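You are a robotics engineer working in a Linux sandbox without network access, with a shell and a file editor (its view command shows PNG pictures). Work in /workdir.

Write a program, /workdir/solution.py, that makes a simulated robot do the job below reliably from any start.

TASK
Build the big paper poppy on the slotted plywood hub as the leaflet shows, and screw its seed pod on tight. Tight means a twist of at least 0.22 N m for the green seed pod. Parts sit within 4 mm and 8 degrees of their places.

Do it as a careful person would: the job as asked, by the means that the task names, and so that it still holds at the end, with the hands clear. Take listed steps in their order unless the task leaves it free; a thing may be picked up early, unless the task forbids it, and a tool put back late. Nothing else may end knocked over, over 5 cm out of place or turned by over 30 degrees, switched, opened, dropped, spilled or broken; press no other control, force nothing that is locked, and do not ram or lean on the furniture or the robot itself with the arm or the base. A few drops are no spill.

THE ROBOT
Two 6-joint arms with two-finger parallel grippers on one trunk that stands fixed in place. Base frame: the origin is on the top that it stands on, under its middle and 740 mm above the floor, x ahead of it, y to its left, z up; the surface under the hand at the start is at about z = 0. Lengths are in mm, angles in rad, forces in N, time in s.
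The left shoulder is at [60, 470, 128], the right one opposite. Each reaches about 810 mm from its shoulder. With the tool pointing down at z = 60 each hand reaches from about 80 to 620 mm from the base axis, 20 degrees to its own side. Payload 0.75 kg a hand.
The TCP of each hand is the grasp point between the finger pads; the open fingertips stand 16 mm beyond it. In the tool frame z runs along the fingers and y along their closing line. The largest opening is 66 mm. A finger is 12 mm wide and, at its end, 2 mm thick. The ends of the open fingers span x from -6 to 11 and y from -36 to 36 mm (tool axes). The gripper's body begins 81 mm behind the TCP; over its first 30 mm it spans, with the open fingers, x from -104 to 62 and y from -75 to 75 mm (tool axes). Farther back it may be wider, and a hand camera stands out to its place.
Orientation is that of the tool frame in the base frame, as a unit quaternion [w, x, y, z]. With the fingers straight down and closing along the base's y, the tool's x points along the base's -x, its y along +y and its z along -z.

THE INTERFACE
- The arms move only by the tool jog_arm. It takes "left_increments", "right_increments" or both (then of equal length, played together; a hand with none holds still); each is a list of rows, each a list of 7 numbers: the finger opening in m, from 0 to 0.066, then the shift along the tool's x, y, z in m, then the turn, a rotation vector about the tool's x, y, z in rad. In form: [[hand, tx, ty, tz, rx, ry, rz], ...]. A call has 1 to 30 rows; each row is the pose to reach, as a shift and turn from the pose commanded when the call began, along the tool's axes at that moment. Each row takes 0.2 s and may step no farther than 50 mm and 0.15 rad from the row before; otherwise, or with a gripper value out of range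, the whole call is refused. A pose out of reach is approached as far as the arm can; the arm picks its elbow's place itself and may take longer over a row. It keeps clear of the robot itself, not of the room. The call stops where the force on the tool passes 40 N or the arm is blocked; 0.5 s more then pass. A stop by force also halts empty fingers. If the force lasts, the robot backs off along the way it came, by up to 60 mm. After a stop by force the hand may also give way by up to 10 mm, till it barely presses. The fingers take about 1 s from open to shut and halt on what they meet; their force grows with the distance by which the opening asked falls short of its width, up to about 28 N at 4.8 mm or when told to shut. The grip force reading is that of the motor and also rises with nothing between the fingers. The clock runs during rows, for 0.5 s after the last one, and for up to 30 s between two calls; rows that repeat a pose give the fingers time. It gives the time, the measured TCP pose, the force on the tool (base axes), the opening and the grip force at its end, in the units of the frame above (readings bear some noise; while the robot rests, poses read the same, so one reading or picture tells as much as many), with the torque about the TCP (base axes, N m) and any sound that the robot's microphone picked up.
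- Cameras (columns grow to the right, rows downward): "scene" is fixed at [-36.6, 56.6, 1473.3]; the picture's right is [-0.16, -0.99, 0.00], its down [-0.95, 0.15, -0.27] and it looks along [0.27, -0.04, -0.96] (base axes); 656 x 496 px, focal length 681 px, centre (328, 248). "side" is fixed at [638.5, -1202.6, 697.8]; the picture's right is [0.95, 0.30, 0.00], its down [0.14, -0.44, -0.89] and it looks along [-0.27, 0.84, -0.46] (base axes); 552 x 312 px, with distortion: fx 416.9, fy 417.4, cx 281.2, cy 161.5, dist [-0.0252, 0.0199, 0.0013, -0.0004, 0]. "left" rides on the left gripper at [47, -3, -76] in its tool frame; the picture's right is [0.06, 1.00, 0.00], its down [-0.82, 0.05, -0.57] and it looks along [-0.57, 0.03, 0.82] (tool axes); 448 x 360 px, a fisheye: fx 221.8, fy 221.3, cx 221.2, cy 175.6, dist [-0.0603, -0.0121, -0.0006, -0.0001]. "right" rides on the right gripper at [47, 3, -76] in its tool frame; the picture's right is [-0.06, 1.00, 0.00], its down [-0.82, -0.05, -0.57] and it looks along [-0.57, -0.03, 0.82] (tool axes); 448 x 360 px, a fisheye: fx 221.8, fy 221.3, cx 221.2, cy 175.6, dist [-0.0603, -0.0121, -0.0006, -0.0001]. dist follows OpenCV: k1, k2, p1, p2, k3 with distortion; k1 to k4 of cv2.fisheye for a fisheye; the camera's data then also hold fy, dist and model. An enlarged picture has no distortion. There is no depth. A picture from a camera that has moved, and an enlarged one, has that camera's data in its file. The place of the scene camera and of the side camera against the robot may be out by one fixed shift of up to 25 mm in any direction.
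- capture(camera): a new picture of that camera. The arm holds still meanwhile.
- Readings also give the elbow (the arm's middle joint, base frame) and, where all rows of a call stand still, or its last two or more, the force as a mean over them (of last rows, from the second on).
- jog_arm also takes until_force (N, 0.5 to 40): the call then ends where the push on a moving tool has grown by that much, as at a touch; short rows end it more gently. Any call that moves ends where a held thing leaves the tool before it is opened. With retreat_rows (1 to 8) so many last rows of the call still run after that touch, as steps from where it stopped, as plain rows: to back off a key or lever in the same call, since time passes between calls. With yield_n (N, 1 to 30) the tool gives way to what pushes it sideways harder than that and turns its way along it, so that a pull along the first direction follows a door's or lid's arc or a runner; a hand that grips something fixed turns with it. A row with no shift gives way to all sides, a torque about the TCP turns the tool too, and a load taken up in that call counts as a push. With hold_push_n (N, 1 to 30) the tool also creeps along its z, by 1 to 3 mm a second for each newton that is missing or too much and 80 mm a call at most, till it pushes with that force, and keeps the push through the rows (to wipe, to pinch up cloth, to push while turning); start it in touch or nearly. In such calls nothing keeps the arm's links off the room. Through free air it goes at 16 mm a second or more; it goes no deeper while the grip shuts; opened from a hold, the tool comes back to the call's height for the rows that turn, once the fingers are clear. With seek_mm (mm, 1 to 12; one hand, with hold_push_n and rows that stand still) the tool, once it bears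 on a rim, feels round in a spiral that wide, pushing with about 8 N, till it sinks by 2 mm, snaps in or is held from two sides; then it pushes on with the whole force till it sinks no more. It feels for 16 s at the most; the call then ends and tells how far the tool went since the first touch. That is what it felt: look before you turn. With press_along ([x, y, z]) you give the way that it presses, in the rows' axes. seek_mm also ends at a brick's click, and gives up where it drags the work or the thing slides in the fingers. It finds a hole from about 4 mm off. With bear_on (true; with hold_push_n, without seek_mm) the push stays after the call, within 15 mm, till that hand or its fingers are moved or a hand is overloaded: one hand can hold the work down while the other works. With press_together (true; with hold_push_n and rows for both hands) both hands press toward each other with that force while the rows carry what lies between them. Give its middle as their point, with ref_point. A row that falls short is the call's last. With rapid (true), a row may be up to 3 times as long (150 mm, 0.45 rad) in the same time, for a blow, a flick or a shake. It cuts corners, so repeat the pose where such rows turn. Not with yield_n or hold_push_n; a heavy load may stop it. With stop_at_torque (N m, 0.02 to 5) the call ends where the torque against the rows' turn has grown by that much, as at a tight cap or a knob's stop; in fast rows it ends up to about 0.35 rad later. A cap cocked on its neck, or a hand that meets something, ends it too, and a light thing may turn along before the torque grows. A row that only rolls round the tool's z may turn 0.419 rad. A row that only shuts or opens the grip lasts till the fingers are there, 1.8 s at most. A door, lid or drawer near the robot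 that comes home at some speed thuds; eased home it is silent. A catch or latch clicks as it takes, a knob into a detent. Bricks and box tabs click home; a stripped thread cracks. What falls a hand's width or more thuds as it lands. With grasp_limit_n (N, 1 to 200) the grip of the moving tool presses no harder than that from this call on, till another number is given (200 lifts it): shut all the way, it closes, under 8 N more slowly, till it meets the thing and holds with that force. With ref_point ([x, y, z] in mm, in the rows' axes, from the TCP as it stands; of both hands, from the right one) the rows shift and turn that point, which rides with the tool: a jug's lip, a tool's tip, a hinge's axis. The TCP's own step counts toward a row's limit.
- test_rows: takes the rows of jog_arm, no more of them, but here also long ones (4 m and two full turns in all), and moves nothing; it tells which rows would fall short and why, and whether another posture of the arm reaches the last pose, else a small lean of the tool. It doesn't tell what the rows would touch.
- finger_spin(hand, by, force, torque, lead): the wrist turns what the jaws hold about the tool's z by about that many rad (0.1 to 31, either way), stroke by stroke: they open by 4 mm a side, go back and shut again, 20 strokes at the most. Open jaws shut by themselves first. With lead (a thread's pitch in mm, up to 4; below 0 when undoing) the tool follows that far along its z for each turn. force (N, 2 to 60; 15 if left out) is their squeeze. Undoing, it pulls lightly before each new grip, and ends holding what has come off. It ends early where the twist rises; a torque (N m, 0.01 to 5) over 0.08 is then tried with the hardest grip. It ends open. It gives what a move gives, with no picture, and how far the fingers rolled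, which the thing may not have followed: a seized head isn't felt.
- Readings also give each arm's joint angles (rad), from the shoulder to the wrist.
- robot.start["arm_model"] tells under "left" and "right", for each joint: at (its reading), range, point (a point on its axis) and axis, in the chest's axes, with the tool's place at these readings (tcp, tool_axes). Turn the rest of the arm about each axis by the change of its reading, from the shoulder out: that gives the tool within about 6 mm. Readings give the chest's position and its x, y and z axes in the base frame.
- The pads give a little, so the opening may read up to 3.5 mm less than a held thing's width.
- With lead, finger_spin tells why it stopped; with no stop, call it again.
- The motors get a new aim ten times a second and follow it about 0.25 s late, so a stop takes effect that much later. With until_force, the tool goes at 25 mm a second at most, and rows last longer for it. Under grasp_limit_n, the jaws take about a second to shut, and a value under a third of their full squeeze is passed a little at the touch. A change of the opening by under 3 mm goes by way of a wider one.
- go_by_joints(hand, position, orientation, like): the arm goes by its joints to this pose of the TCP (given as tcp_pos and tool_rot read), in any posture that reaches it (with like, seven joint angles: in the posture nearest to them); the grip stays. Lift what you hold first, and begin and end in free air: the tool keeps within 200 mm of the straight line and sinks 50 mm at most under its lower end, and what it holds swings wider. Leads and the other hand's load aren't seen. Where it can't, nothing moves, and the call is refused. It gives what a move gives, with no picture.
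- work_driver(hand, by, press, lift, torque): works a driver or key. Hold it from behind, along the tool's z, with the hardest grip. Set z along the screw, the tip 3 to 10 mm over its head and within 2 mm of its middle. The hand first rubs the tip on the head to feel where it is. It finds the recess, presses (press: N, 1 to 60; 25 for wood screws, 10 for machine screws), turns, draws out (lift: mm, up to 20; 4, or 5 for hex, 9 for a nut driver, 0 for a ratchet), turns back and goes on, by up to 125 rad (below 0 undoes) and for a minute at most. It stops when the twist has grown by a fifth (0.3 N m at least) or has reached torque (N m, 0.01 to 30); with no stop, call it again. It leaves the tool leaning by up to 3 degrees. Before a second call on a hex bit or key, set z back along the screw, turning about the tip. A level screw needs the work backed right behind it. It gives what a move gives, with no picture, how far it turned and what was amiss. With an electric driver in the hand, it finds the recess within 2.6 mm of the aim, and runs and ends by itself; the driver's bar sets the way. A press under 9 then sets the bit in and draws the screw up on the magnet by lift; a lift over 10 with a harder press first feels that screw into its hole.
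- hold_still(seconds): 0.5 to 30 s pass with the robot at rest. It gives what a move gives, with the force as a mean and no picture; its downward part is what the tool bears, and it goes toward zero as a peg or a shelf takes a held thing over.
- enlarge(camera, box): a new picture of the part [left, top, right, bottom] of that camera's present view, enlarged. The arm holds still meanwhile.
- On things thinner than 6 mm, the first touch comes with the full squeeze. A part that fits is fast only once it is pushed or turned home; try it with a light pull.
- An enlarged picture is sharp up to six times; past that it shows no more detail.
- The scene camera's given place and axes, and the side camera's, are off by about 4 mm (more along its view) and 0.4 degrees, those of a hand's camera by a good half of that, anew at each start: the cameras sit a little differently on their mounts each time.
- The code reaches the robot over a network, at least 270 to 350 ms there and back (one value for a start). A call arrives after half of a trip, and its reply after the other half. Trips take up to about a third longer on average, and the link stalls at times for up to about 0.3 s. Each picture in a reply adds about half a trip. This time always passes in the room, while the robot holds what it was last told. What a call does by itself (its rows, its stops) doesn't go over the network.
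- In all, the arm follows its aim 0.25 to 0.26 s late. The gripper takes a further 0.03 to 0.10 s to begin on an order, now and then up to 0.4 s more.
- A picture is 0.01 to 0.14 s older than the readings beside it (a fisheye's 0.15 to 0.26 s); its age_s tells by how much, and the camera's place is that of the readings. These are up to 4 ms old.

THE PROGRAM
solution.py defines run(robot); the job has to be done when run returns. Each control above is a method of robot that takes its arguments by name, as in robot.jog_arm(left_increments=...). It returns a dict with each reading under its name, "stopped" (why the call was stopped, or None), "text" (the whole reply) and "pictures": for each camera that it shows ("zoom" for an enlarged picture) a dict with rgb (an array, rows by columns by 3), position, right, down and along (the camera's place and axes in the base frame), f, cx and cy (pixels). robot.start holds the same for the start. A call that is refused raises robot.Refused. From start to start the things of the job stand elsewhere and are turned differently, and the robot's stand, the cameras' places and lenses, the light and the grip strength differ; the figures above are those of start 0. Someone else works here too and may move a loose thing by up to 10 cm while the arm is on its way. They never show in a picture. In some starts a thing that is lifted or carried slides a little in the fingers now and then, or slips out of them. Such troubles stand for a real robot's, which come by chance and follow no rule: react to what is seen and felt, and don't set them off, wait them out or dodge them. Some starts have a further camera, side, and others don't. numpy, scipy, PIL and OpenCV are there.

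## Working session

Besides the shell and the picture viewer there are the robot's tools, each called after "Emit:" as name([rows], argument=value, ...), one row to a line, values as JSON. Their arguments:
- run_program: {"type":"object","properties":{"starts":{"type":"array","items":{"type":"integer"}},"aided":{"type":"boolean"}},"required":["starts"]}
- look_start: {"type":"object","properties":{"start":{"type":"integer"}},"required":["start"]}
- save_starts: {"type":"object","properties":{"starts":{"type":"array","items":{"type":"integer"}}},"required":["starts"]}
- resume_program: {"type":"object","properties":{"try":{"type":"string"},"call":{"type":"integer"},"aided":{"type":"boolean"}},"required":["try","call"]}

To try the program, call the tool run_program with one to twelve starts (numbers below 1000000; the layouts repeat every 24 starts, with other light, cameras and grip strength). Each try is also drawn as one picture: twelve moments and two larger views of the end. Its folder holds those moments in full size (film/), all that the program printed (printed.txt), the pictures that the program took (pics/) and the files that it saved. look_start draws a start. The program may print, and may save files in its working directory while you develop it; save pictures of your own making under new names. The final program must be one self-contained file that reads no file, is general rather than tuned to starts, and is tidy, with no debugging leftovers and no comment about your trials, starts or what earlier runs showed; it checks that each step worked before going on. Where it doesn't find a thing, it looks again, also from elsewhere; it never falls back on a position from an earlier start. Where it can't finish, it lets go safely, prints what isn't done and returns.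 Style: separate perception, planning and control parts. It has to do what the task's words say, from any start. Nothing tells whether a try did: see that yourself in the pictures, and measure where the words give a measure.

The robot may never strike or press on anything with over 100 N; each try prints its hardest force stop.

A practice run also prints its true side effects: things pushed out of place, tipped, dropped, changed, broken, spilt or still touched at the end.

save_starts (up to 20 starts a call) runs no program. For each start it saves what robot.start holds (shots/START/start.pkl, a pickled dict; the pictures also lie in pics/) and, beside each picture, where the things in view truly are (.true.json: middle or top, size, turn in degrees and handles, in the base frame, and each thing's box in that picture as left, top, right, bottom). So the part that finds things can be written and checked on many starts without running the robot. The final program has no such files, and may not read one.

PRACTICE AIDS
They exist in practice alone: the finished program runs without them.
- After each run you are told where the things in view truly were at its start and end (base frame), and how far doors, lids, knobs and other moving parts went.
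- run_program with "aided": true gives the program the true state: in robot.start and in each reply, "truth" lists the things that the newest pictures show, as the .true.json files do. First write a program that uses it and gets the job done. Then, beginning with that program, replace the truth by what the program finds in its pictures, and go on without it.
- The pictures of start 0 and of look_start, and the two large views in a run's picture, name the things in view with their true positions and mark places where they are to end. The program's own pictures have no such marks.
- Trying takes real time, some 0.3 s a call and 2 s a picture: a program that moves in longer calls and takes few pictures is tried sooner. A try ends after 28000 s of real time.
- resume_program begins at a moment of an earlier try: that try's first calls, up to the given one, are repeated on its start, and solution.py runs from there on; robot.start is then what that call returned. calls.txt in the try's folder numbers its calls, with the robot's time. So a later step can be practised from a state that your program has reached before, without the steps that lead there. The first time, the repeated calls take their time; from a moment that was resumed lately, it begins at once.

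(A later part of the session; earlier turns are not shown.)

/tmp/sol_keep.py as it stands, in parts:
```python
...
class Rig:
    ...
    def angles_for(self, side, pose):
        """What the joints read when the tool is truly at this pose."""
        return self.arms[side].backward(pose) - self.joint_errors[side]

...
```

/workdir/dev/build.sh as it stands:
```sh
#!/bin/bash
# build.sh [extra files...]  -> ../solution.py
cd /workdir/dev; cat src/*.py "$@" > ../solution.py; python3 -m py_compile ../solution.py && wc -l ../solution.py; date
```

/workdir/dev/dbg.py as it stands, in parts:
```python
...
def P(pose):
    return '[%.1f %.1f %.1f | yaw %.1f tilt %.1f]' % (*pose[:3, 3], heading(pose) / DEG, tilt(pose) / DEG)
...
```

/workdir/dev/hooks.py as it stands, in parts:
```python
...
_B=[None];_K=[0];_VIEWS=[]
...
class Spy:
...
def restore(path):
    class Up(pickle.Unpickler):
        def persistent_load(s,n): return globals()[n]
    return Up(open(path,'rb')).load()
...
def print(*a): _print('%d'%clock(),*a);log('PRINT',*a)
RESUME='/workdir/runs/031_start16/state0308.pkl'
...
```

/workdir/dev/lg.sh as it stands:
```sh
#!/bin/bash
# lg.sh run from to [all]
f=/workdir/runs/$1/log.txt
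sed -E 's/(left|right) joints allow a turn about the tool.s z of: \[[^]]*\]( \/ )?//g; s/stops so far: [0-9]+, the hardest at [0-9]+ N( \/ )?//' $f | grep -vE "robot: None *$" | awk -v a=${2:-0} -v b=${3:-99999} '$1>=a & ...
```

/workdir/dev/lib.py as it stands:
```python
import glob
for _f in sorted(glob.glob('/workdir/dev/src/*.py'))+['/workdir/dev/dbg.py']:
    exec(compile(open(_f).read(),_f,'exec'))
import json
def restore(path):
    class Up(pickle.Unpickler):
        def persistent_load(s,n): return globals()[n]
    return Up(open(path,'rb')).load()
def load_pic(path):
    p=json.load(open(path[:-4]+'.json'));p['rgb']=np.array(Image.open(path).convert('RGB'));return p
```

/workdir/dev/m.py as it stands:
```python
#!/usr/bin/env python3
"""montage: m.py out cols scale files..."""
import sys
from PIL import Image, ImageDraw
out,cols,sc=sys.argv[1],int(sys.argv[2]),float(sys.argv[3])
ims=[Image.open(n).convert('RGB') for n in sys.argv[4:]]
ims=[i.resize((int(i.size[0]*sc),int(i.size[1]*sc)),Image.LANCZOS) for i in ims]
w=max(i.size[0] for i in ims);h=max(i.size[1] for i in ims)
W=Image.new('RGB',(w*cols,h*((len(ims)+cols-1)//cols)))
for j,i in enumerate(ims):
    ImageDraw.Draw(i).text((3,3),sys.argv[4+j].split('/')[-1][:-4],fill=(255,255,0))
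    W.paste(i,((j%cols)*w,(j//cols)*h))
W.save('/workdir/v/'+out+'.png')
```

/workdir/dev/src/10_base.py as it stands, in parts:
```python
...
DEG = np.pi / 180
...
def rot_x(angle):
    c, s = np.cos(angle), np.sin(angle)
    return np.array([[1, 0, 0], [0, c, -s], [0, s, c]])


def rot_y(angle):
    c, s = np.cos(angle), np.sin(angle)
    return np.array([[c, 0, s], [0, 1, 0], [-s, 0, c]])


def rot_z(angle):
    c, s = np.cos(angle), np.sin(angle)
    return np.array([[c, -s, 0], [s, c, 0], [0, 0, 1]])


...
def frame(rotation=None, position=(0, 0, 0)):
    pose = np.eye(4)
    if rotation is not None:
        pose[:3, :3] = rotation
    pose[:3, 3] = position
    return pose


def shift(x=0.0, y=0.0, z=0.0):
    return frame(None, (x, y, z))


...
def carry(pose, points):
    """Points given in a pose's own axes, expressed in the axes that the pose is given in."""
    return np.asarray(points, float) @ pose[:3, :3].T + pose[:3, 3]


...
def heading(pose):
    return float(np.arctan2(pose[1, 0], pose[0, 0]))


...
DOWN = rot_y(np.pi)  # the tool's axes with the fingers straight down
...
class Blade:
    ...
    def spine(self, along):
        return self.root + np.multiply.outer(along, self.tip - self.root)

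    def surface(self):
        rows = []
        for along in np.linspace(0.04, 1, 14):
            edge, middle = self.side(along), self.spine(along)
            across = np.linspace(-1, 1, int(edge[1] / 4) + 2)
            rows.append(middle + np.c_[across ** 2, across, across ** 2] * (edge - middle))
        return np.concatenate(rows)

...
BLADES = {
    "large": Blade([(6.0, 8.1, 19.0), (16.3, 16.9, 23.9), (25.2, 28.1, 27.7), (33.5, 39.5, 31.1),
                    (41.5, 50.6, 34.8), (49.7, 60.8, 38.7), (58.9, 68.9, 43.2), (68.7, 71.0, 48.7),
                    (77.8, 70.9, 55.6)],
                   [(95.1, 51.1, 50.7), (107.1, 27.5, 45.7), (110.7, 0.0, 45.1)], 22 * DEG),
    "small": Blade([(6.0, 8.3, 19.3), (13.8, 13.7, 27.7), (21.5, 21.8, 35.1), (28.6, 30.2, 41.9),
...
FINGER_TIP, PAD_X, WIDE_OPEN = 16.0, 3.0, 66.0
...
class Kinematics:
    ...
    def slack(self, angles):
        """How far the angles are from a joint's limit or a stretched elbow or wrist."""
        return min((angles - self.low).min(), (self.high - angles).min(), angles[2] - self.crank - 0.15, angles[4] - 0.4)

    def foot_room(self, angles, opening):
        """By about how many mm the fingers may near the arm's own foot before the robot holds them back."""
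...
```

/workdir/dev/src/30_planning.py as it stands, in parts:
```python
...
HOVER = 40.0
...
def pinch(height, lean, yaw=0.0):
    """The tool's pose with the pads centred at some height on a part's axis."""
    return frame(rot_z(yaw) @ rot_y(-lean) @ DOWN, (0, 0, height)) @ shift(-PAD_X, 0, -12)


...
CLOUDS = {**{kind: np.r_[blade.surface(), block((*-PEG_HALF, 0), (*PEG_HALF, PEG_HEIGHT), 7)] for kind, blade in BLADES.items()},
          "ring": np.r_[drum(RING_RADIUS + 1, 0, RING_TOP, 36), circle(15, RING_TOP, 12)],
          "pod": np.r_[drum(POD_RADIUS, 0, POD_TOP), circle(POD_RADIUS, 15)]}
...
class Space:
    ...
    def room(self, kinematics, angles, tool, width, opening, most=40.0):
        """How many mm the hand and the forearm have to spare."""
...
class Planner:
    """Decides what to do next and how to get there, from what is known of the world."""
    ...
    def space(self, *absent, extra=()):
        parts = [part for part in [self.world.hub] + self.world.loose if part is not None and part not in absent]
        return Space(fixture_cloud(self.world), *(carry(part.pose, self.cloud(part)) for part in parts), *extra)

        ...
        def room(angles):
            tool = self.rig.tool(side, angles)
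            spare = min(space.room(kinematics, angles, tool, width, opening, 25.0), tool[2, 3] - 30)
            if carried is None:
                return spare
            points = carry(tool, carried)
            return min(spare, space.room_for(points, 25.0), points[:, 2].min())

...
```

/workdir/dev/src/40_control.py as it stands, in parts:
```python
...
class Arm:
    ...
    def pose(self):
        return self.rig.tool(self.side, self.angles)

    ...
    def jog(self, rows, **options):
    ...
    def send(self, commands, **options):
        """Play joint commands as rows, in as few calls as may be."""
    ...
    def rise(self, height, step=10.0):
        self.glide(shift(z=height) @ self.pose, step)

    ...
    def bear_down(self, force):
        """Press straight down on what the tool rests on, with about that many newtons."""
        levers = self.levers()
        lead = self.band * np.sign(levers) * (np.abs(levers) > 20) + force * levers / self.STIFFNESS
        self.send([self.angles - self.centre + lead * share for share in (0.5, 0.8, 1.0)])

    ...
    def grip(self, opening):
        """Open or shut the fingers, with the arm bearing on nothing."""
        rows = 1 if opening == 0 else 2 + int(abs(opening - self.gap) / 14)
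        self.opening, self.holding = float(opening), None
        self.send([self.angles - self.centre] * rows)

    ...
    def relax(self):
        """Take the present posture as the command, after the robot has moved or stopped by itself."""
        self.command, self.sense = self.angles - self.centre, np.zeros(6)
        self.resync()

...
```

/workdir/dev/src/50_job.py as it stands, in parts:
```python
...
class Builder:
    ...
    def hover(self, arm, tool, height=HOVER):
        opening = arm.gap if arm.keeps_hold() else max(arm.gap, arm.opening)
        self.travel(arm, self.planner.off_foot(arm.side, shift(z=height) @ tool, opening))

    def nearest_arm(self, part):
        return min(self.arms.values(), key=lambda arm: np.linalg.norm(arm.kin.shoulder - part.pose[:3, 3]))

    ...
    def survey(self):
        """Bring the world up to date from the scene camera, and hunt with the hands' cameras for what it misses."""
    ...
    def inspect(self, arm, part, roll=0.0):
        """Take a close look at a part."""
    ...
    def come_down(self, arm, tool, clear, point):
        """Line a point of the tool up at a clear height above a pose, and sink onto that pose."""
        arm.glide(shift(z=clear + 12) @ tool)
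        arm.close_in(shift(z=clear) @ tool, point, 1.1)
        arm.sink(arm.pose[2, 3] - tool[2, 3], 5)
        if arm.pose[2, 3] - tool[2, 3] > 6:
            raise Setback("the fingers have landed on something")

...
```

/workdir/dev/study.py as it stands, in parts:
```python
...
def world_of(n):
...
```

```bash
cd /workdir/dev; ./lg.sh 032_start16 0 720 | cut -c1-170; ./lg.sh 032_start16 3500 3700 | cut -c1-170 | head -20
```

```text
 584 STEP call 308 fitted ['0', '2', '6']
 593 SURVEY 1 missing [] hub [226.1 53.4 -1.6 | yaw 49.6 tilt 0.0]
 593 PLAN left large [75.1 352.6 2.2 | yaw -120.0 tilt 22.0]->None [50.3 292.5 2.2 | yaw -120.0 tilt 22.0] cost 1.6 lean 7
 602   inspected [85.1 355.8 1.5 | yaw -121.0 tilt 21.7] T[77.5 355.3 1.2 | yaw -122.0 tilt 22.0]
 602 PLAN left large [85.1 355.8 1.5 | yaw -121.0 tilt 21.7]->None [60.2 295.8 1.5 | yaw -121.0 tilt 21.7] cost 1.6 lean 7
 605   gap 0.00 24.50
 612   close_in [0.9, -2.0, 0.3] [0.1, 0.3, -0.6]
 613   sink [ 43.7 289.   26.7] [-0.8  0.3  1.8]
 619   slide [ 23.6 231.4  18.4] [-0.5 -2.3 -1.7]
 621 STEP call 323 fitted ['0', '2', '6']
 630 SURVEY 2 missing ['small'] hub [226.1 53.4 -1.6 | yaw 49.6 tilt 0.0]
 638 SURVEY 3 missing [] hub [226.1 53.4 -1.6 | yaw 49.6 tilt 0.0]
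 638 PLAN left large [84.4 355.5 2.2 | yaw -123.0 tilt 22.0]->None [59.5 295.4 2.2 | yaw -123.0 tilt 22.0] cost 1.6 lean 7
 641   inspected [84.8 355.5 1.0 | yaw -120.9 tilt 21.6] T[77.5 355.3 1.2 | yaw -122.0 tilt 22.0]
 641 PLAN left large [84.8 355.5 1.0 | yaw -120.9 tilt 21.6]->None [59.9 295.5 1.0 | yaw -120.9 tilt 21.6] cost 1.6 lean 7
 644   gap 16.70 0.00
 649   close_in [-0.2, -0.2, -0.0]
 650   sink [ 44.1 289.5  26.4] [-1.3 -0.5  4.5]
 656   slide [ 24.1 231.9  18.4] [-1.2 -0.6 -1.7]
 658 STEP call 340 fitted ['0', '2', '6']
 667 SURVEY 4 missing ['small'] hub [226.1 53.4 -1.6 | yaw 49.6 tilt 0.0]
 675 SURVEY 5 missing [] hub [226.1 53.4 -1.6 | yaw 49.6 tilt 0.0]
 675 PLAN left large [84.4 355.5 2.2 | yaw -123.0 tilt 22.0]->None [59.5 295.4 2.2 | yaw -123.0 tilt 22.0] cost 1.6 lean 7
 679   inspected [84.4 354.5 0.8 | yaw -121.0 tilt 21.3] T[76.6 354.9 1.2 | yaw -121.0 tilt 22.0]
 679 PLAN left large [84.4 354.5 0.8 | yaw -121.0 tilt 21.3]->None [59.5 294.4 0.8 | yaw -121.0 tilt 21.3] cost 1.6 lean 7
 681   gap 18.90 0.10
 686   close_in [0.5, -0.4, -0.3]
 687   sink [ 43.8 288.1  26.5] [-0.2 -0.4  2.3]
 694   slide [ 21.  231.7  19.4] [ 0.5 -0.4 -1.8]
 696 STEP call 357 fitted ['0', '2', '6']
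 704 SURVEY 6 missing ['small'] hub [226.1 53.4 -1.6 | yaw 49.6 tilt 0.0]
 712 SURVEY 7 missing [] hub [226.1 53.4 -1.6 | yaw 49.6 tilt 0.0]
 712 PLAN left large [79.3 355.4 2.2 | yaw -120.0 tilt 22.0]->None [54.4 295.3 2.2 | yaw -120.0 tilt 22.0] cost 1.6 lean 7
 716   inspected [83.9 353.3 0.8 | yaw -120.8 tilt 21.4] T[75.6 353.9 1.2 | yaw -121.0 tilt 22.0]
 716 PLAN left large [83.9 353.3 0.8 | yaw -120.8 tilt 21.4]->None [59.1 293.2 0.8 | yaw -120.8 tilt 21.4] cost 1.6 lean 7
 719   gap 0.00 24.90
3501 SURVEY 154 missing ['small'] hub [226.1 53.4 -1.6 | yaw 49.6 tilt 0.0]
3509 SURVEY 155 missing [] hub [226.1 53.4 -1.6 | yaw 49.6 tilt 0.0]
3509 PLAN left large [97.2 343.5 2.2 | yaw -120.0 tilt 22.0]->None [81.8 306.5 2.2 | yaw -120.0 tilt 22.0] cost 1.3 lean 7
3513   inspected [99.4 343.3 0.9 | yaw -119.2 tilt 21.4] T[91.7 343.4 1.2 | yaw -120.0 tilt 22.0]
3513 PLAN left large [99.4 343.3 0.9 | yaw -119.2 tilt 21.4]->None [84.1 306.4 0.9 | yaw -119.2 tilt 21.4] cost 1.4 lean 7
3515   gap 15.80 0.10
3522   close_in [1.7, 2.0, -0.9] [0.3, -0.9, 0.0]
3523   sink [ 71.5 292.9  31.3] [-0.5  0.5  9.6]
3528   slide [ 59.2 261.3  25.9] [ 0.8  1.  -1.8]
3530 STEP call 1694 fitted ['0', '2', '6']
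3539 SURVEY 156 missing ['small'] hub [226.1 53.4 -1.6 | yaw 49.6 tilt 0.0]
3547 SURVEY 157 missing [] hub [226.1 53.4 -1.6 | yaw 49.6 tilt 0.0]
3547 PLAN left large [97.2 345.5 2.2 | yaw -120.0 tilt 22.0]->None [97.2 305.5 2.2 | yaw -120.0 tilt 22.0] cost 1.4 lean 7
3550   inspected [99.9 344.4 0.7 | yaw -119.1 tilt 21.2] T[92.7 344.4 1.2 | yaw -120.0 tilt 22.0]
3550 PLAN left large [99.9 344.4 0.7 | yaw -119.1 tilt 21.2]->None [99.9 304.4 0.7 | yaw -119.1 tilt 21.2] cost 1.5 lean 7
3553   gap 19.50 0.10
3562   close_in [1.3, -0.7, -0.2] [-1.0, -0.5, -0.3] [-0.6, 0.4, 0.0]
3563   sink [ 71.  295.7  31.8] [-2.7  1.3 17.6]
3568   slide [ 73.1 261.1  29. ] [-0.4  1.1 -1.1]
3570 STEP call 1713 fitted ['0', '2', '6']
```

```bash
cd /workdir/dev; cat > e13.py <<'E'

def run(robot):
    b,start=restore(RESUME);spy=Spy(robot,start);_B[0]=b
    for h in [b,b.eyes,*b.arms.values()]: h.robot=spy
    b.survey();arm=b.arms['left']
    part=min(b.world.loose,key=lambda p:np.linalg.norm(p.pose[:2,3]-(85,355)))
    for along,ang,F in ((0.4,0,6),(0.4,45,6),(0.4,90,6),(0.4,90,12),(0.4,135,6)):
      try:
        b.inspect(arm,part);p0=part.pose.copy();print('at',P(p0))
        bl=BLADES['large'];tool=part.pose@frame(rot_y(-bl.rest_pitch)@DOWN,bl.spine(along))@shift(-PAD_X,0,-FINGER_TIP)
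        arm.grip(0);b.hover(arm,tool);b.come_down(arm,shift(z=2)@tool,8,(PAD_X,0,FINGER_TIP))
        arm.bear_down(F);print('pressed',arm.pose[:3,3],arm.force)
        d=rot_z(heading(p0)+ang*DEG)[:,0]
        for k in range(3):
            here=b.rig.angles_for('left',arm.pose);c0=arm.command
            arm.send([c0+b.rig.angles_for('left',shift(*d*s)@arm.pose)-here for s in (3,6,9)])
            print('  ',ang,arm.pose[:3,3],arm.force,end='') if 0 else print('  ',ang,arm.pose[:3,3],arm.force)
        arm.relax();arm.rise(HOVER,8)
      except Setback as e: print(e);arm.rise(HOVER,8)
    b.inspect(arm,part);print('at',P(part.pose))
E
./build.sh dbg.py hooks.py e13.py
```

```text
2514 ../solution.py
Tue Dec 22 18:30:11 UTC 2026
```

Emit:
resume_program(try="031_start16", call=308, aided=true)

```text
start 16: the program ran to its end; ended at 701 s after 74 calls; force stops 3, the hardest at 45 N; side effects: none; picture: runs/033_start16/film.png
truly, at the start (base frame, mm): slotted plywood hub middle [141.0, 108.0, 30.0], turned 1.0 degrees; large red petal middle [204.0, 603.0, 8.0], turned 80.0 degrees; large red petal middle [407.0, 490.0, 36.0], turned 90.0 degrees; large red petal middle [46.0, 305.0, 8.0], turned -122.0 degrees; large red petal middle [434.0, 301.0, 21.0], turned 159.0 degrees; small orange petal middle [117.0, -158.0, 9.0], turned -167.0 degrees; small orange petal middle [473.0, 85.0, 9.0], turned 94.0 degrees; small orange petal middle [170.0, -327.0, 9.0], turned 12.0 degrees; small orange petal middle [483.0, -290.0, 9.0], turned -5.0 degrees; black stamen ring middle [138.0, -40.0, 6.0], turned 103.0 degrees; green seed pod middle [307.0, 108.0, 15.0], turned -170.0 degrees; large petal board middle [321.0, 363.0, 14.0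], turned -90.0 degrees; small petal board middle [304.0, -154.0, 14.0], turned -90.0 degrees; leaflet middle [667.0, 69.0, 133.0], turned -90.0 degrees
truly, at the end (base frame, mm): slotted plywood hub middle [221.0, 55.0, 30.0], turned 50.0 degrees; large red petal middle [301.0, -14.0, 30.0], turned -40.0 degrees; large red petal middle [140.0, 123.0, 30.0], turned 140.0 degrees; large red petal middle [76.0, 292.0, 8.0], turned -124.0 degrees; large red petal middle [289.0, 136.0, 30.0], turned 50.0 degrees; small orange petal middle [117.0, -158.0, 9.0], turned -167.0 degrees; small orange petal middle [473.0, 85.0, 9.0], turned 94.0 degrees; small orange petal middle [170.0, -327.0, 9.0], turned 12.0 degrees; small orange petal middle [483.0, -290.0, 9.0], turned -5.0 degrees; black stamen ring middle [477.0, -85.0, 6.0], turned 103.0 degrees; green seed pod middle [19.0, 149.0, 15.0], turned -170.0 degrees; large petal board middle [319.0, 362.0, 14.0], turned -90.0 degrees
603 at [85.0 356.1 0.6 | yaw -121.1 tilt 21.5]
613 pressed [ 54.6  305.79  30.74] [ 0.  -1.   9.6]
615    0 [ 54.05 305.19  30.13] [ 6.8 12.6 27.9]
616    0 [ 52.4  303.17  29.46] [ 9.8 17.9 32.2]
619 the left arm stopped: stopped in row 3 (left hand): the force on the tool passed its limit at 42 N (the readings are from after the stop); the commanded pose is now the measured one
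622 at [82.4 350.8 0.4 | yaw -121.2 tilt 20.9]
631 pressed [ 52.37 300.75  30.59] [ 1.1  0.  12.1]
633    45 [ 52.82 298.68  30.13] [ 0.2 13.5 31. ]
635 the left arm stopped: stopped in row 3 (left hand): the force on the tool passed its limit at 45 N (the readings are from after the stop); the commanded pose is now the measured one
639 at [82.5 347.9 0.7 | yaw -121.3 tilt 21.1]
651 pressed [ 52.48 298.21  30.61] [-0.6  1.1 11.7]
652    90 [ 54.21 296.67  30.66] [-6.6  6.8 21.2]
654    90 [ 56.55 294.52  30.69] [-13.   10.9  25.6]
655    90 [ 62.88 290.03  30.5 ] [-14.7  10.4  28.8]
660 at [92.6 339.8 0.5 | yaw -122.3 tilt 21.5]
672 pressed [ 60.49 290.07  30.31] [ 0.3 -2.  14.5]
673    90 [ 62.01 288.6   30.21] [-6.3  5.6 22.3]
674    90 [ 63.42 286.85  30.08] [-13.2  12.7  33.1]
677 the left arm stopped: stopped in row 3 (left hand): the force on the tool passed its limit at 41 N (the readings are from after the stop); the commanded pose is now the measured one
681 at [96.0 337.4 0.4 | yaw -122.7 tilt 21.2]
691 pressed [ 65.12 288.31  30.67] [-1.4  1.6 10. ]
692    135 [ 68.52 287.87  30.9 ] [-6.6 -0.8 10.9]
693    135 [ 78.4  289.42  30.89] [-5.1 -3.   9.2]
695    135 [ 87.16 291.61  31.  ] [-4.8 -2.8 11.1]
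700 at [116.4 340.9 1.3 | yaw -123.1 tilt 21.7]
```

```bash
cd /workdir/dev; cat > e13.py <<'E'

def run(robot):
    b,start=restore(RESUME);spy=Spy(robot,start);_B[0]=b
    for h in [b,b.eyes,*b.arms.values()]: h.robot=spy
    b.survey();arm=b.arms['left']
    part=min(b.world.loose,key=lambda p:np.linalg.norm(p.pose[:2,3]-(85,355)))
    for along,ang,F in ((0.4,20,4),(0.4,20,7),(0.4,130,4),(0.4,-40,5),(0.4,130,7),(0.4,20,5)):
      try:
        b.inspect(arm,part);p0=part.pose.copy();print('at',P(p0))
        bl=BLADES['large'];tool=part.pose@frame(rot_y(-bl.rest_pitch)@DOWN,bl.spine(along))@shift(-PAD_X,0,-FINGER_TIP)
        arm.grip(0);b.hover(arm,tool);b.come_down(arm,shift(z=2)@tool,8,(PAD_X,0,FINGER_TIP))
        step=rot_z(heading(p0)+ang*DEG)[:,0]*30
        print('  start',ang,F,arm.pose[:3,3],arm.force)
        way,count=step@arm.pose[:3,:3]/1000,15
        rows=[np.r_[0,way*max(k,0)/count,0,0,0] for k in range(-8,count+1)]
        arm.jog(rows,hold_push_n=F,press_along=(-arm.pose[2,:3]).tolist())
        print('  end',arm.pose[:3,3],arm.force,arm.reply['stopped'],[l for l in arm.reply['text'].split('\n') if 'push' in l or 'press' in l])
        arm.relax();arm.rise(HOVER,8)
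      except Setback as e: print(e);arm.rise(HOVER,8)
    b.inspect(arm,part);print('at',P(part.pose))
E
./build.sh dbg.py hooks.py e13.py
```

```text
2514 ../solution.py
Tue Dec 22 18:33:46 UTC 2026
```

Emit:
resume_program(try="031_start16", call=308, aided=true)

```text
start 16: the program ran to its end; ended at 711 s after 69 calls; force stops 0; side effects: none; picture: runs/034_start16/film.png
truly, at the start (base frame, mm): slotted plywood hub middle [141.0, 108.0, 30.0], turned 1.0 degrees; large red petal middle [204.0, 603.0, 8.0], turned 80.0 degrees; large red petal middle [407.0, 490.0, 36.0], turned 90.0 degrees; large red petal middle [46.0, 305.0, 8.0], turned -122.0 degrees; large red petal middle [434.0, 301.0, 21.0], turned 159.0 degrees; small orange petal middle [117.0, -158.0, 9.0], turned -167.0 degrees; small orange petal middle [473.0, 85.0, 9.0], turned 94.0 degrees; small orange petal middle [170.0, -327.0, 9.0], turned 12.0 degrees; small orange petal middle [483.0, -290.0, 9.0], turned -5.0 degrees; black stamen ring middle [138.0, -40.0, 6.0], turned 103.0 degrees; green seed pod middle [307.0, 108.0, 15.0], turned -170.0 degrees; large petal board middle [321.0, 363.0, 14.0], turned -90.0 degrees; small petal board middle [304.0, -154.0, 14.0], turned -90.0 degrees; leaflet middle [667.0, 69.0, 133.0], turned -90.0 degrees
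truly, at the end (base frame, mm): slotted plywood hub middle [221.0, 55.0, 30.0], turned 50.0 degrees; large red petal middle [301.0, -14.0, 30.0], turned -40.0 degrees; large red petal middle [140.0, 123.0, 30.0], turned 140.0 degrees; large red petal middle [51.0, 315.0, 8.0], turned -122.0 degrees; large red petal middle [289.0, 136.0, 30.0], turned 50.0 degrees; small orange petal middle [117.0, -158.0, 9.0], turned -167.0 degrees; small orange petal middle [473.0, 85.0, 9.0], turned 94.0 degrees; small orange petal middle [170.0, -327.0, 9.0], turned 12.0 degrees; small orange petal middle [483.0, -290.0, 9.0], turned -5.0 degrees; black stamen ring middle [477.0, -85.0, 6.0], turned 103.0 degrees; green seed pod middle [19.0, 149.0, 15.0], turned -170.0 degrees; large petal board middle [319.0, 362.0, 14.0], turned -90.0 degrees
604 at [85.4 356.2 0.6 | yaw -121.2 tilt 21.5]
614   start 20 4 [ 54.73 305.34  30.61] [ 0.4  4.  15.9]
620   end [ 50.16 280.98  26.55] [1.9 3.1 7.7] None []
625 at [84.7 355.0 1.1 | yaw -121.1 tilt 21.4]
635   start 20 7 [ 53.93 305.37  30.77] [-0.7  5.9 17.8]
641   end [ 50.55 280.71  26.94] [1.5 3.8 4.4] None []
645 at [84.1 352.4 0.7 | yaw -121.1 tilt 21.3]
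656   start 130 4 [ 53.99 302.99  30.65] [ 0.9  5.6 17.2]
661   end [ 84.07 305.86  28.44] [-0.9 -1.9  4.8] None []
666 at [89.4 365.7 1.5 | yaw -121.3 tilt 21.5]
674 the left arm can't reach there
678 at [90.1 365.6 0.9 | yaw -121.2 tilt 21.5]
687 the left arm can't reach there
690 at [89.9 365.6 1.4 | yaw -121.1 tilt 21.6]
706 the fingers have landed on something
710 at [89.6 365.5 1.0 | yaw -121.0 tilt 21.3]
```

```bash
cd /workdir/dev; cat > a_14.py <<'E'
from lib import *
b,start=restore('/workdir/runs/031_start14/state0406.pkl');pl=b.planner
part=min(b.world.loose,key=lambda p:np.linalg.norm(p.pose[:2,3]-(178,-350)));arm=b.nearest_arm(part);k=arm.kin
print(part.pose)
own=CLOUDS[part.kind];sp=pl.space(part,extra=[carry(part.pose,own[np.hypot(own[:,0],own[:,1])>16])])
res=[]
for lean in (-12,4,20,36,52):
  for rev in (0,1):
    for yaw in (0,-20,20):
      for roll in (0,-20,20):
        t=part.pose@shift(z=27)@frame(rot_x(roll*DEG))@(pinch(0,-lean*DEG,np.pi+yaw*DEG) if rev else pinch(0,lean*DEG,yaw*DEG))
        a=b.rig.angles_for(arm.side,t)
        res.append((round(k.foot_room(a,30)),lean,rev,yaw,roll,round(sp.room(k,a,t,16,30,8.),1),round(k.slack(a),2)))
for r in sorted(res,reverse=True):
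    if r[0]>2 and r[5]>-2: print(*r)
E
python3 a_14.py; python3 m.py o 2 1 ../runs/032_start16/s02.png ../runs/032_start16/s03.png
```

```text
[[   0.7     0.69    0.19  178.35]
 [  -0.4     0.59   -0.7  -351.47]
 [  -0.6     0.41    0.69    6.54]
 [   0.      0.      0.      1.  ]]
3 52 1 -20 -20 0.8 0.23
3 52 0 -20 -20 0.8 0.23
3 36 1 -20 -20 0.6 0.22
3 20 1 -20 -20 0.2 0.23
3 4 0 20 -20 0.4 0.25
```

View /workdir/v/o.png

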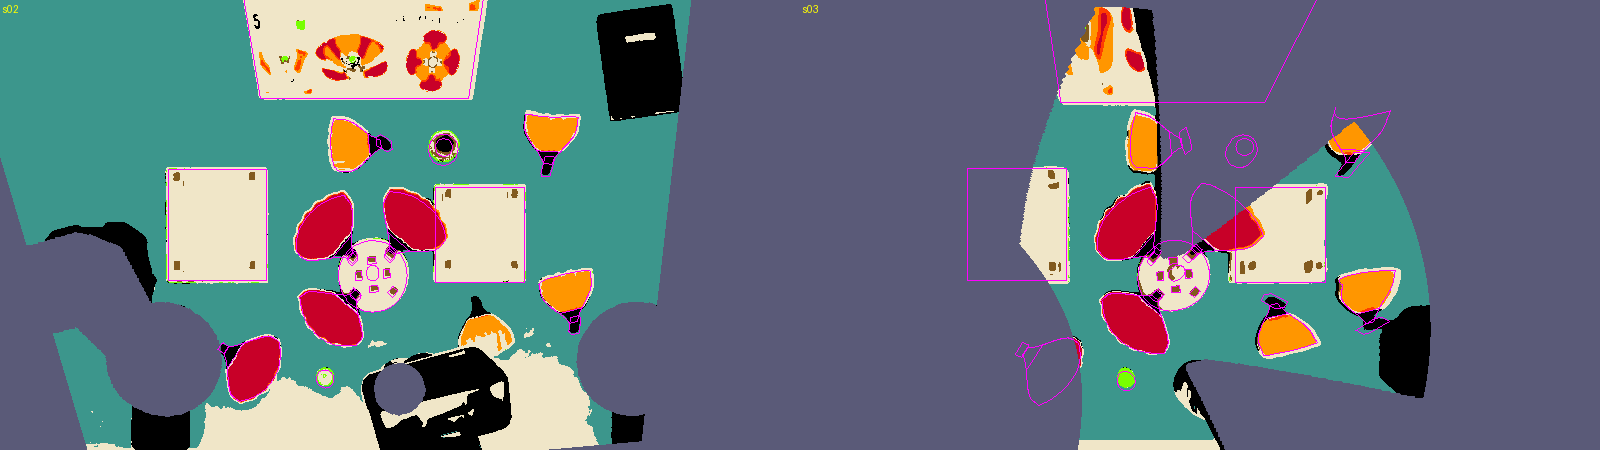

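```bash
cd /workdir/dev; cat > a_14.py <<'E'
from study import *
cases=[]
for run,stf,xy in (('031_start14','state0406.pkl',(178,-350)),('031_start16','state0321.pkl',(85,355)),('031_start16','state0321.pkl',(130,-345))):
    b,start=restore(f'/workdir/runs/{run}/{stf}');cases.append((run,b.planner,min(b.world.loose,key=lambda p:np.linalg.norm(p.pose[:2,3]-xy))))
for n in (17,9,11,3):
    w=world_of(n);cases.append((n,Planner(rig,w),min([p for p in w.loose if p.kind in BLADES],key=lambda p:min(np.linalg.norm(p.pose[:2,3]-a.shoulder[:2]) for a in rig.arms.values()))))
for name,pl,part in cases:
    side='left' if part.pose[1,3]>0 else 'right';k=pl.rig.arms[side]
    own=CLOUDS[part.kind];sp=pl.space(part,extra=[carry(part.pose,own[np.hypot(own[:,0],own[:,1])>16])]);sp2=pl.space(part,extra=[carry(part.pose,BLADES[part.kind].surface())])
    out={}
    def test(key,t,w,o,s,*tag):
        t=part.pose@t;a=pl.rig.angles_for(side,t)
        if k.slack(a)<.04: return
        room=s.room(k,a,t,w,o,8.)
        if room>-.5: out[key]=max(out.get(key,(-99,)),(round(k.foot_room(a,o)),*tag,round(room)))
    for lean in (-20,-12,-4,4,20,36,52):
      for rev in (0,1):
        for yaw in (0,-20,20):
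          for roll in (0,-20,20,-35,35):
            test(('y',abs(yaw),abs(roll)),shift(z=27)@frame(rot_x(roll*DEG))@(pinch(0,-lean*DEG,np.pi+yaw*DEG) if rev else pinch(0,lean*DEG,yaw*DEG)),16,30,sp,lean,rev,yaw,roll)
    for lean in range(-60,61,12):
        for yaw in (90,-90):
            test(('x',),pinch(30,lean*DEG,yaw*DEG),12,21,sp2,lean,yaw)
    print(name,part.kind,' '.join('%s:%d'%('/'.join(map(str,kk)),v[0]) for kk,v in sorted(out.items())),out.get(('x',)))
E
python3 a_14.py
```

```text
031_start14 small x:7 y/0/20:5 y/0/35:19 y/20/20:9 y/20/35:26 (7, -12, 90, 0)
031_start16 large x:-5 y/0/0:-14 y/0/20:-8 y/0/35:-2 y/20/0:-7 y/20/20:-2 y/20/35:1 (-5, 48, -90, 2)
031_start16 small x:22 y/0/0:15 y/0/20:12 y/0/35:10 y/20/0:6 y/20/20:14 y/20/35:14 (22, 12, 90, 0)
17 large x:22 y/0/0:13 y/0/20:16 y/0/35:19 y/20/0:19 y/20/20:21 y/20/35:23 (22, -36, -90, 2)
9 large x:51 y/0/0:30 y/0/20:40 y/0/35:43 y/20/0:39 y/20/20:44 y/20/35:46 (51, -36, 90, 2)
11 large x:34 y/0/0:30 y/0/20:33 y/0/35:35 y/20/0:36 y/20/20:38 y/20/35:39 (34, -36, -90, 2)
3 small x:42 y/0/0:35 y/0/20:39 y/0/35:41 y/20/0:30 y/20/20:43 y/20/35:44 (42, -12, -90, 0)
```

```bash
cd /workdir/dev; wc src/*; cat hooks.py | head -120; cat build.sh
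```

```text
   291   1571  12104 src/10_base.py
   298   1895  15461 src/20_vision.py
   222   1487  12058 src/24_search.py
    84    514   4727 src/26_rig.py
   106    598   5589 src/28_world.py
   101    794   5677 src/29_sight.py
   463   3199  26491 src/30_planning.py
   247   1473  12459 src/40_control.py
   519   2511  24326 src/50_job.py
  2331  14042 118892 total


# ---------------------------------------------------------------- dev-only tracing
import traceback
_B=[None];_K=[0];_VIEWS=[]
def clock():
    return max(a.reply.get('clock',0) for a in _B[0].arms.values()) if _B[0] else 0
def fmt(x):
    if isinstance(x,Fit): return 'sh%.2f/%d'%(x.share,x.count)
    if isinstance(x,np.ndarray): return P(x) if x.shape==(4,4) else D(x) if x.shape==(6,) else str(x.round(1))
    if isinstance(x,(float,np.floating)): return '%.2f'%x
    return str(x)
_LOG=[]
def log(*a):
    with open('log.txt','a') as f: f.write('%4d '%clock()+' '.join(map(fmt,a))+'\n')
_TRUTH=[[]]
class Spy:
    def __init__(s,r,start=None): s._r=r;s.start=start or r.start;s.Refused=r.Refused;s.n=0
    def __getattr__(s,n):
        f=getattr(s._r,n)
        def g(**k):
            r=f(**k);s.n+=1
            if r.get('truth'): _TRUTH[0]=truth_things(r)
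            extra=[l for l in r.get('text','').split('\n') if l and not l.startswith(('left_','right_','chest','clock','stops so far')) and 'joints allow' not in l and (not r.get('stopped') or r['stopped'] not in l)]
            if n in('jog_arm','go_by_joints') and (r.get('stopped') or extra): log('   robot:',str(r.get('stopped'))[:130],' / '.join(extra)[:260])
            return r
        return g
def nearest_truth(kind,pose):
    c=[truth_pose(t) for t in _TRUTH[0] if kind in t['name'] and 'board' not in t['name']]
    if not c: return ''
    b=min(c,key=lambda q:distance(q,pose));return 'T'+P(b)
_refine=refine
_Q=[False]
def refine(view,outline,pose,doubt,reach):
    if _Q[0]: return _refine(view,outline,pose,doubt,reach)
    f=_refine(view,outline,pose,doubt,reach);_K[0]+=1;who=sys._getframe(1).f_code.co_name;who2=sys._getframe(2).f_code.co_name
    name='f%03d_%s'%(_K[0],who2 if who.startswith(('fit_petal','fit_supp')) else who)
    draw(view,name,[(outline,pose,(0,255,255)),(outline,f.pose,(255,0,255))]);log('   ',name,f,P(f.pose),'d',difference(pose,f.pose));return f
import sys
def wrap_method(cls,name,after=None,before=None):
    f=getattr(cls,name)
    def g(self,*a,**k):
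        if before: before(self,*a,**k)
        r=f(self,*a,**k)
        if after: after(self,r,*a,**k)
        return r
    setattr(cls,name,g)
def mv(m): return 'None' if m is None else '%s %s %s->%s %s cost %.1f lean %.0f'%(m.side,m.part.kind,P(m.part.pose),m.place,P(m.goal),m.cost,np.degrees(np.arccos(-m.grasp.tool[2,2])))
wrap_method(Planner,'next_move',lambda s,r:log('PLAN',mv(r)))
wrap_method(Planner,'onward',lambda s,r,m,g:log('  onward',None if r is None else (r.place,r.goal[:2,3].round()),'grip',difference(inverse(m.grasp.tool),g)))
wrap_method(Builder,'inspect',lambda s,r,a,p,*x:log('  inspected',P(p.pose),nearest_truth(p.kind,p.pose)))
wrap_method(Builder,'measure_seat',lambda s,r,a:log('  offset',r,'kin',s.offset(a)))
wrap_method(Builder,'measure_grip',lambda s,r,a:log('  grip',r,difference(inverse(s.move.grasp.tool),s.grip),nearest_truth(s.move.part.kind,a.pose@s.grip),P(a.pose@s.grip)))
wrap_method(Builder,'measure_pod',lambda s,r,a,h:log('  pod height',r,P(s.world.hub.pose),nearest_truth('pod',a.pose)))
wrap_method(Arm,'roll',lambda s,r,a,*x,**k:log('  roll',a,x,k,'stopped',r,'j6',s.angles[5],'Mz',s.moment[2],s.force,'z',s.pose[2,3]) if k or abs(a)<.3 else 0)
_sl=sight_loose
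def dump(name,*things):
    class Pk(pickle.Pickler):
        def persistent_id(s,o): return o.__name__ if isinstance(o,type) and globals().get(o.__name__) is o and o.__name__ not in('Counter','Rotation') else None
    with open(name,'wb') as f: Pk(f).dump(things)
def sight_loose(view,world,part):
    v=copy.copy(view);v.rgb=v.rgb.astype(np.float16);_K[0]+=1;dump('loose%03d.pkl'%_K[0],v,world,part,_TRUTH[0])
    return _sl(view,world,part)
_sh=sight_held
def sight_held(view,kind,grip,roughly):
    v=copy.copy(view);v.rgb=v.rgb.astype(np.float16);dump('held%03d.pkl'%_K[0],v,kind,grip,roughly,_TRUTH[0])
    _Q[0]=True;r=_sh(view,kind,grip,roughly);_Q[0]=False;_K[0]+=1
    draw(view,'f%03d_held'%_K[0],[(OUTLINES[kind],view.tool@grip,(0,255,255))]+([(OUTLINES[kind],view.tool@r,(255,0,255))] if r is not None else []))
    log('    f%03d_held'%_K[0],None if r is None else difference(grip,r));return r
_sf=sight_fitted
def sight_fitted(view,world,place,*a):
    r=_sf(view,world,place,*a);h=world.hub.pose@RESTING[place][1]
    if not a: log('  confirm',place,None if r is None else difference(h,r),nearest_truth(RESTING[place][0],h))
    return r
wrap_method(Builder,'let_go',lambda s,r,a:0,lambda s,a:log('  let go',s.offset(a) if s.move.place is not None else '',a.force))
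wrap_method(Arm,'grip',lambda s,r,o:log('  gap',s.gap,s.reply[s.side+'_gripper_force']) if o==0 else 0)
wrap_method(Rig,'calibrate',lambda s,r,h:log('CAL',r[0],r[1],*[(s.joint_errors[x]/DEG).round(1).tolist() for x in SIDES],nearest_truth('hub',r[0])))
def _held(s,tag): 
    b=_B[0];log('  '+tag,b.offset(s) if b.grip is not None and b.move.place is not None else s.pose[:3,3],s.force)
for _n in('sink','seek','bear_down','slide'): wrap_method(Arm,_n,lambda s,r,*a,_n=_n,**k:_held(s,_n))
_ci=Arm.close_in
def close_in(self,goal,point,within,tries=5):
    ms=[];send=self.send
    def spy(c): send(c);ms.append((carry(self.pose,point)-carry(goal,point)).round(1).tolist())
    self.send=spy
    try: _ci(self,goal,point,within,tries)
    finally: del self.send
    log('  close_in',*ms)
Arm.close_in=close_in
_S=[0]
def _rev(s,r,view):
    _S[0]+=1;c=Chart(view,World.LOW,World.HIGH);parts=[s.hub]*(s.hub is not None)+s.loose
    items=[(s.figure(p),p.pose) for p in parts]+[(board_figure(b.half),b.pose) for b in s.boards]+([([Patch(leaflet_face(),'card',True)],s.leaflet)] if s.leaflet is not None else [])
    Image.fromarray(chart_image(c.material,c,items)).save('s%02d.png'%_S[0]);log('SURVEY',_S[0],'missing',s.missing(),'hub',s.hub.pose if s.hub else None)
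wrap_method(World,'review',_rev)
def snapshot(b):
    robot=b.robot;holders=[b,b.eyes,*b.arms.values()]
    for h in holders: h.robot=None
    rep={s:a.reply for s,a in b.arms.items()}
    for a in b.arms.values(): a.reply={k:v for k,v in a.reply.items() if k!='pictures'}
    def plainify(o):
        if isinstance(o,(Builder,Rig,World,Planner,Eyes,Arm,Kinematics,Part,Board)): return None
    import io
    class Pk(pickle.Pickler):
        def persistent_id(s,o): return o.__name__ if isinstance(o,type) and globals().get(o.__name__) is o and o.__name__ not in('Counter','Rotation') else None
    try:
        with open('state%04d.pkl'%(robot.n+_N0[0]),'wb') as f: Pk(f).dump((b,robot.start))
    except Exception as e: log('snapshot failed',e)
    for h in holders: h.robot=robot
    log('STEP call',robot.n+_N0[0],'fitted',sorted(map(str,b.world.fitted)))
def restore(path):
    class Up(pickle.Unpickler):
        def persistent_load(s,n): return globals()[n]
    return Up(open(path,'rb')).load()
_N0=[0]
wrap_method(Builder,'step',None,snapshot)
_print=print
def print(*a): _print('%d'%clock(),*a);log('PRINT',*a)
RESUME='/workdir/runs/031_start16/state0308.pkl'
def run(robot):
#!/bin/bash
# build.sh [extra files...]  -> ../solution.py
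cd /workdir/dev; cat src/*.py "$@" > ../solution.py; python3 -m py_compile ../solution.py && wc -l ../solution.py; date
```

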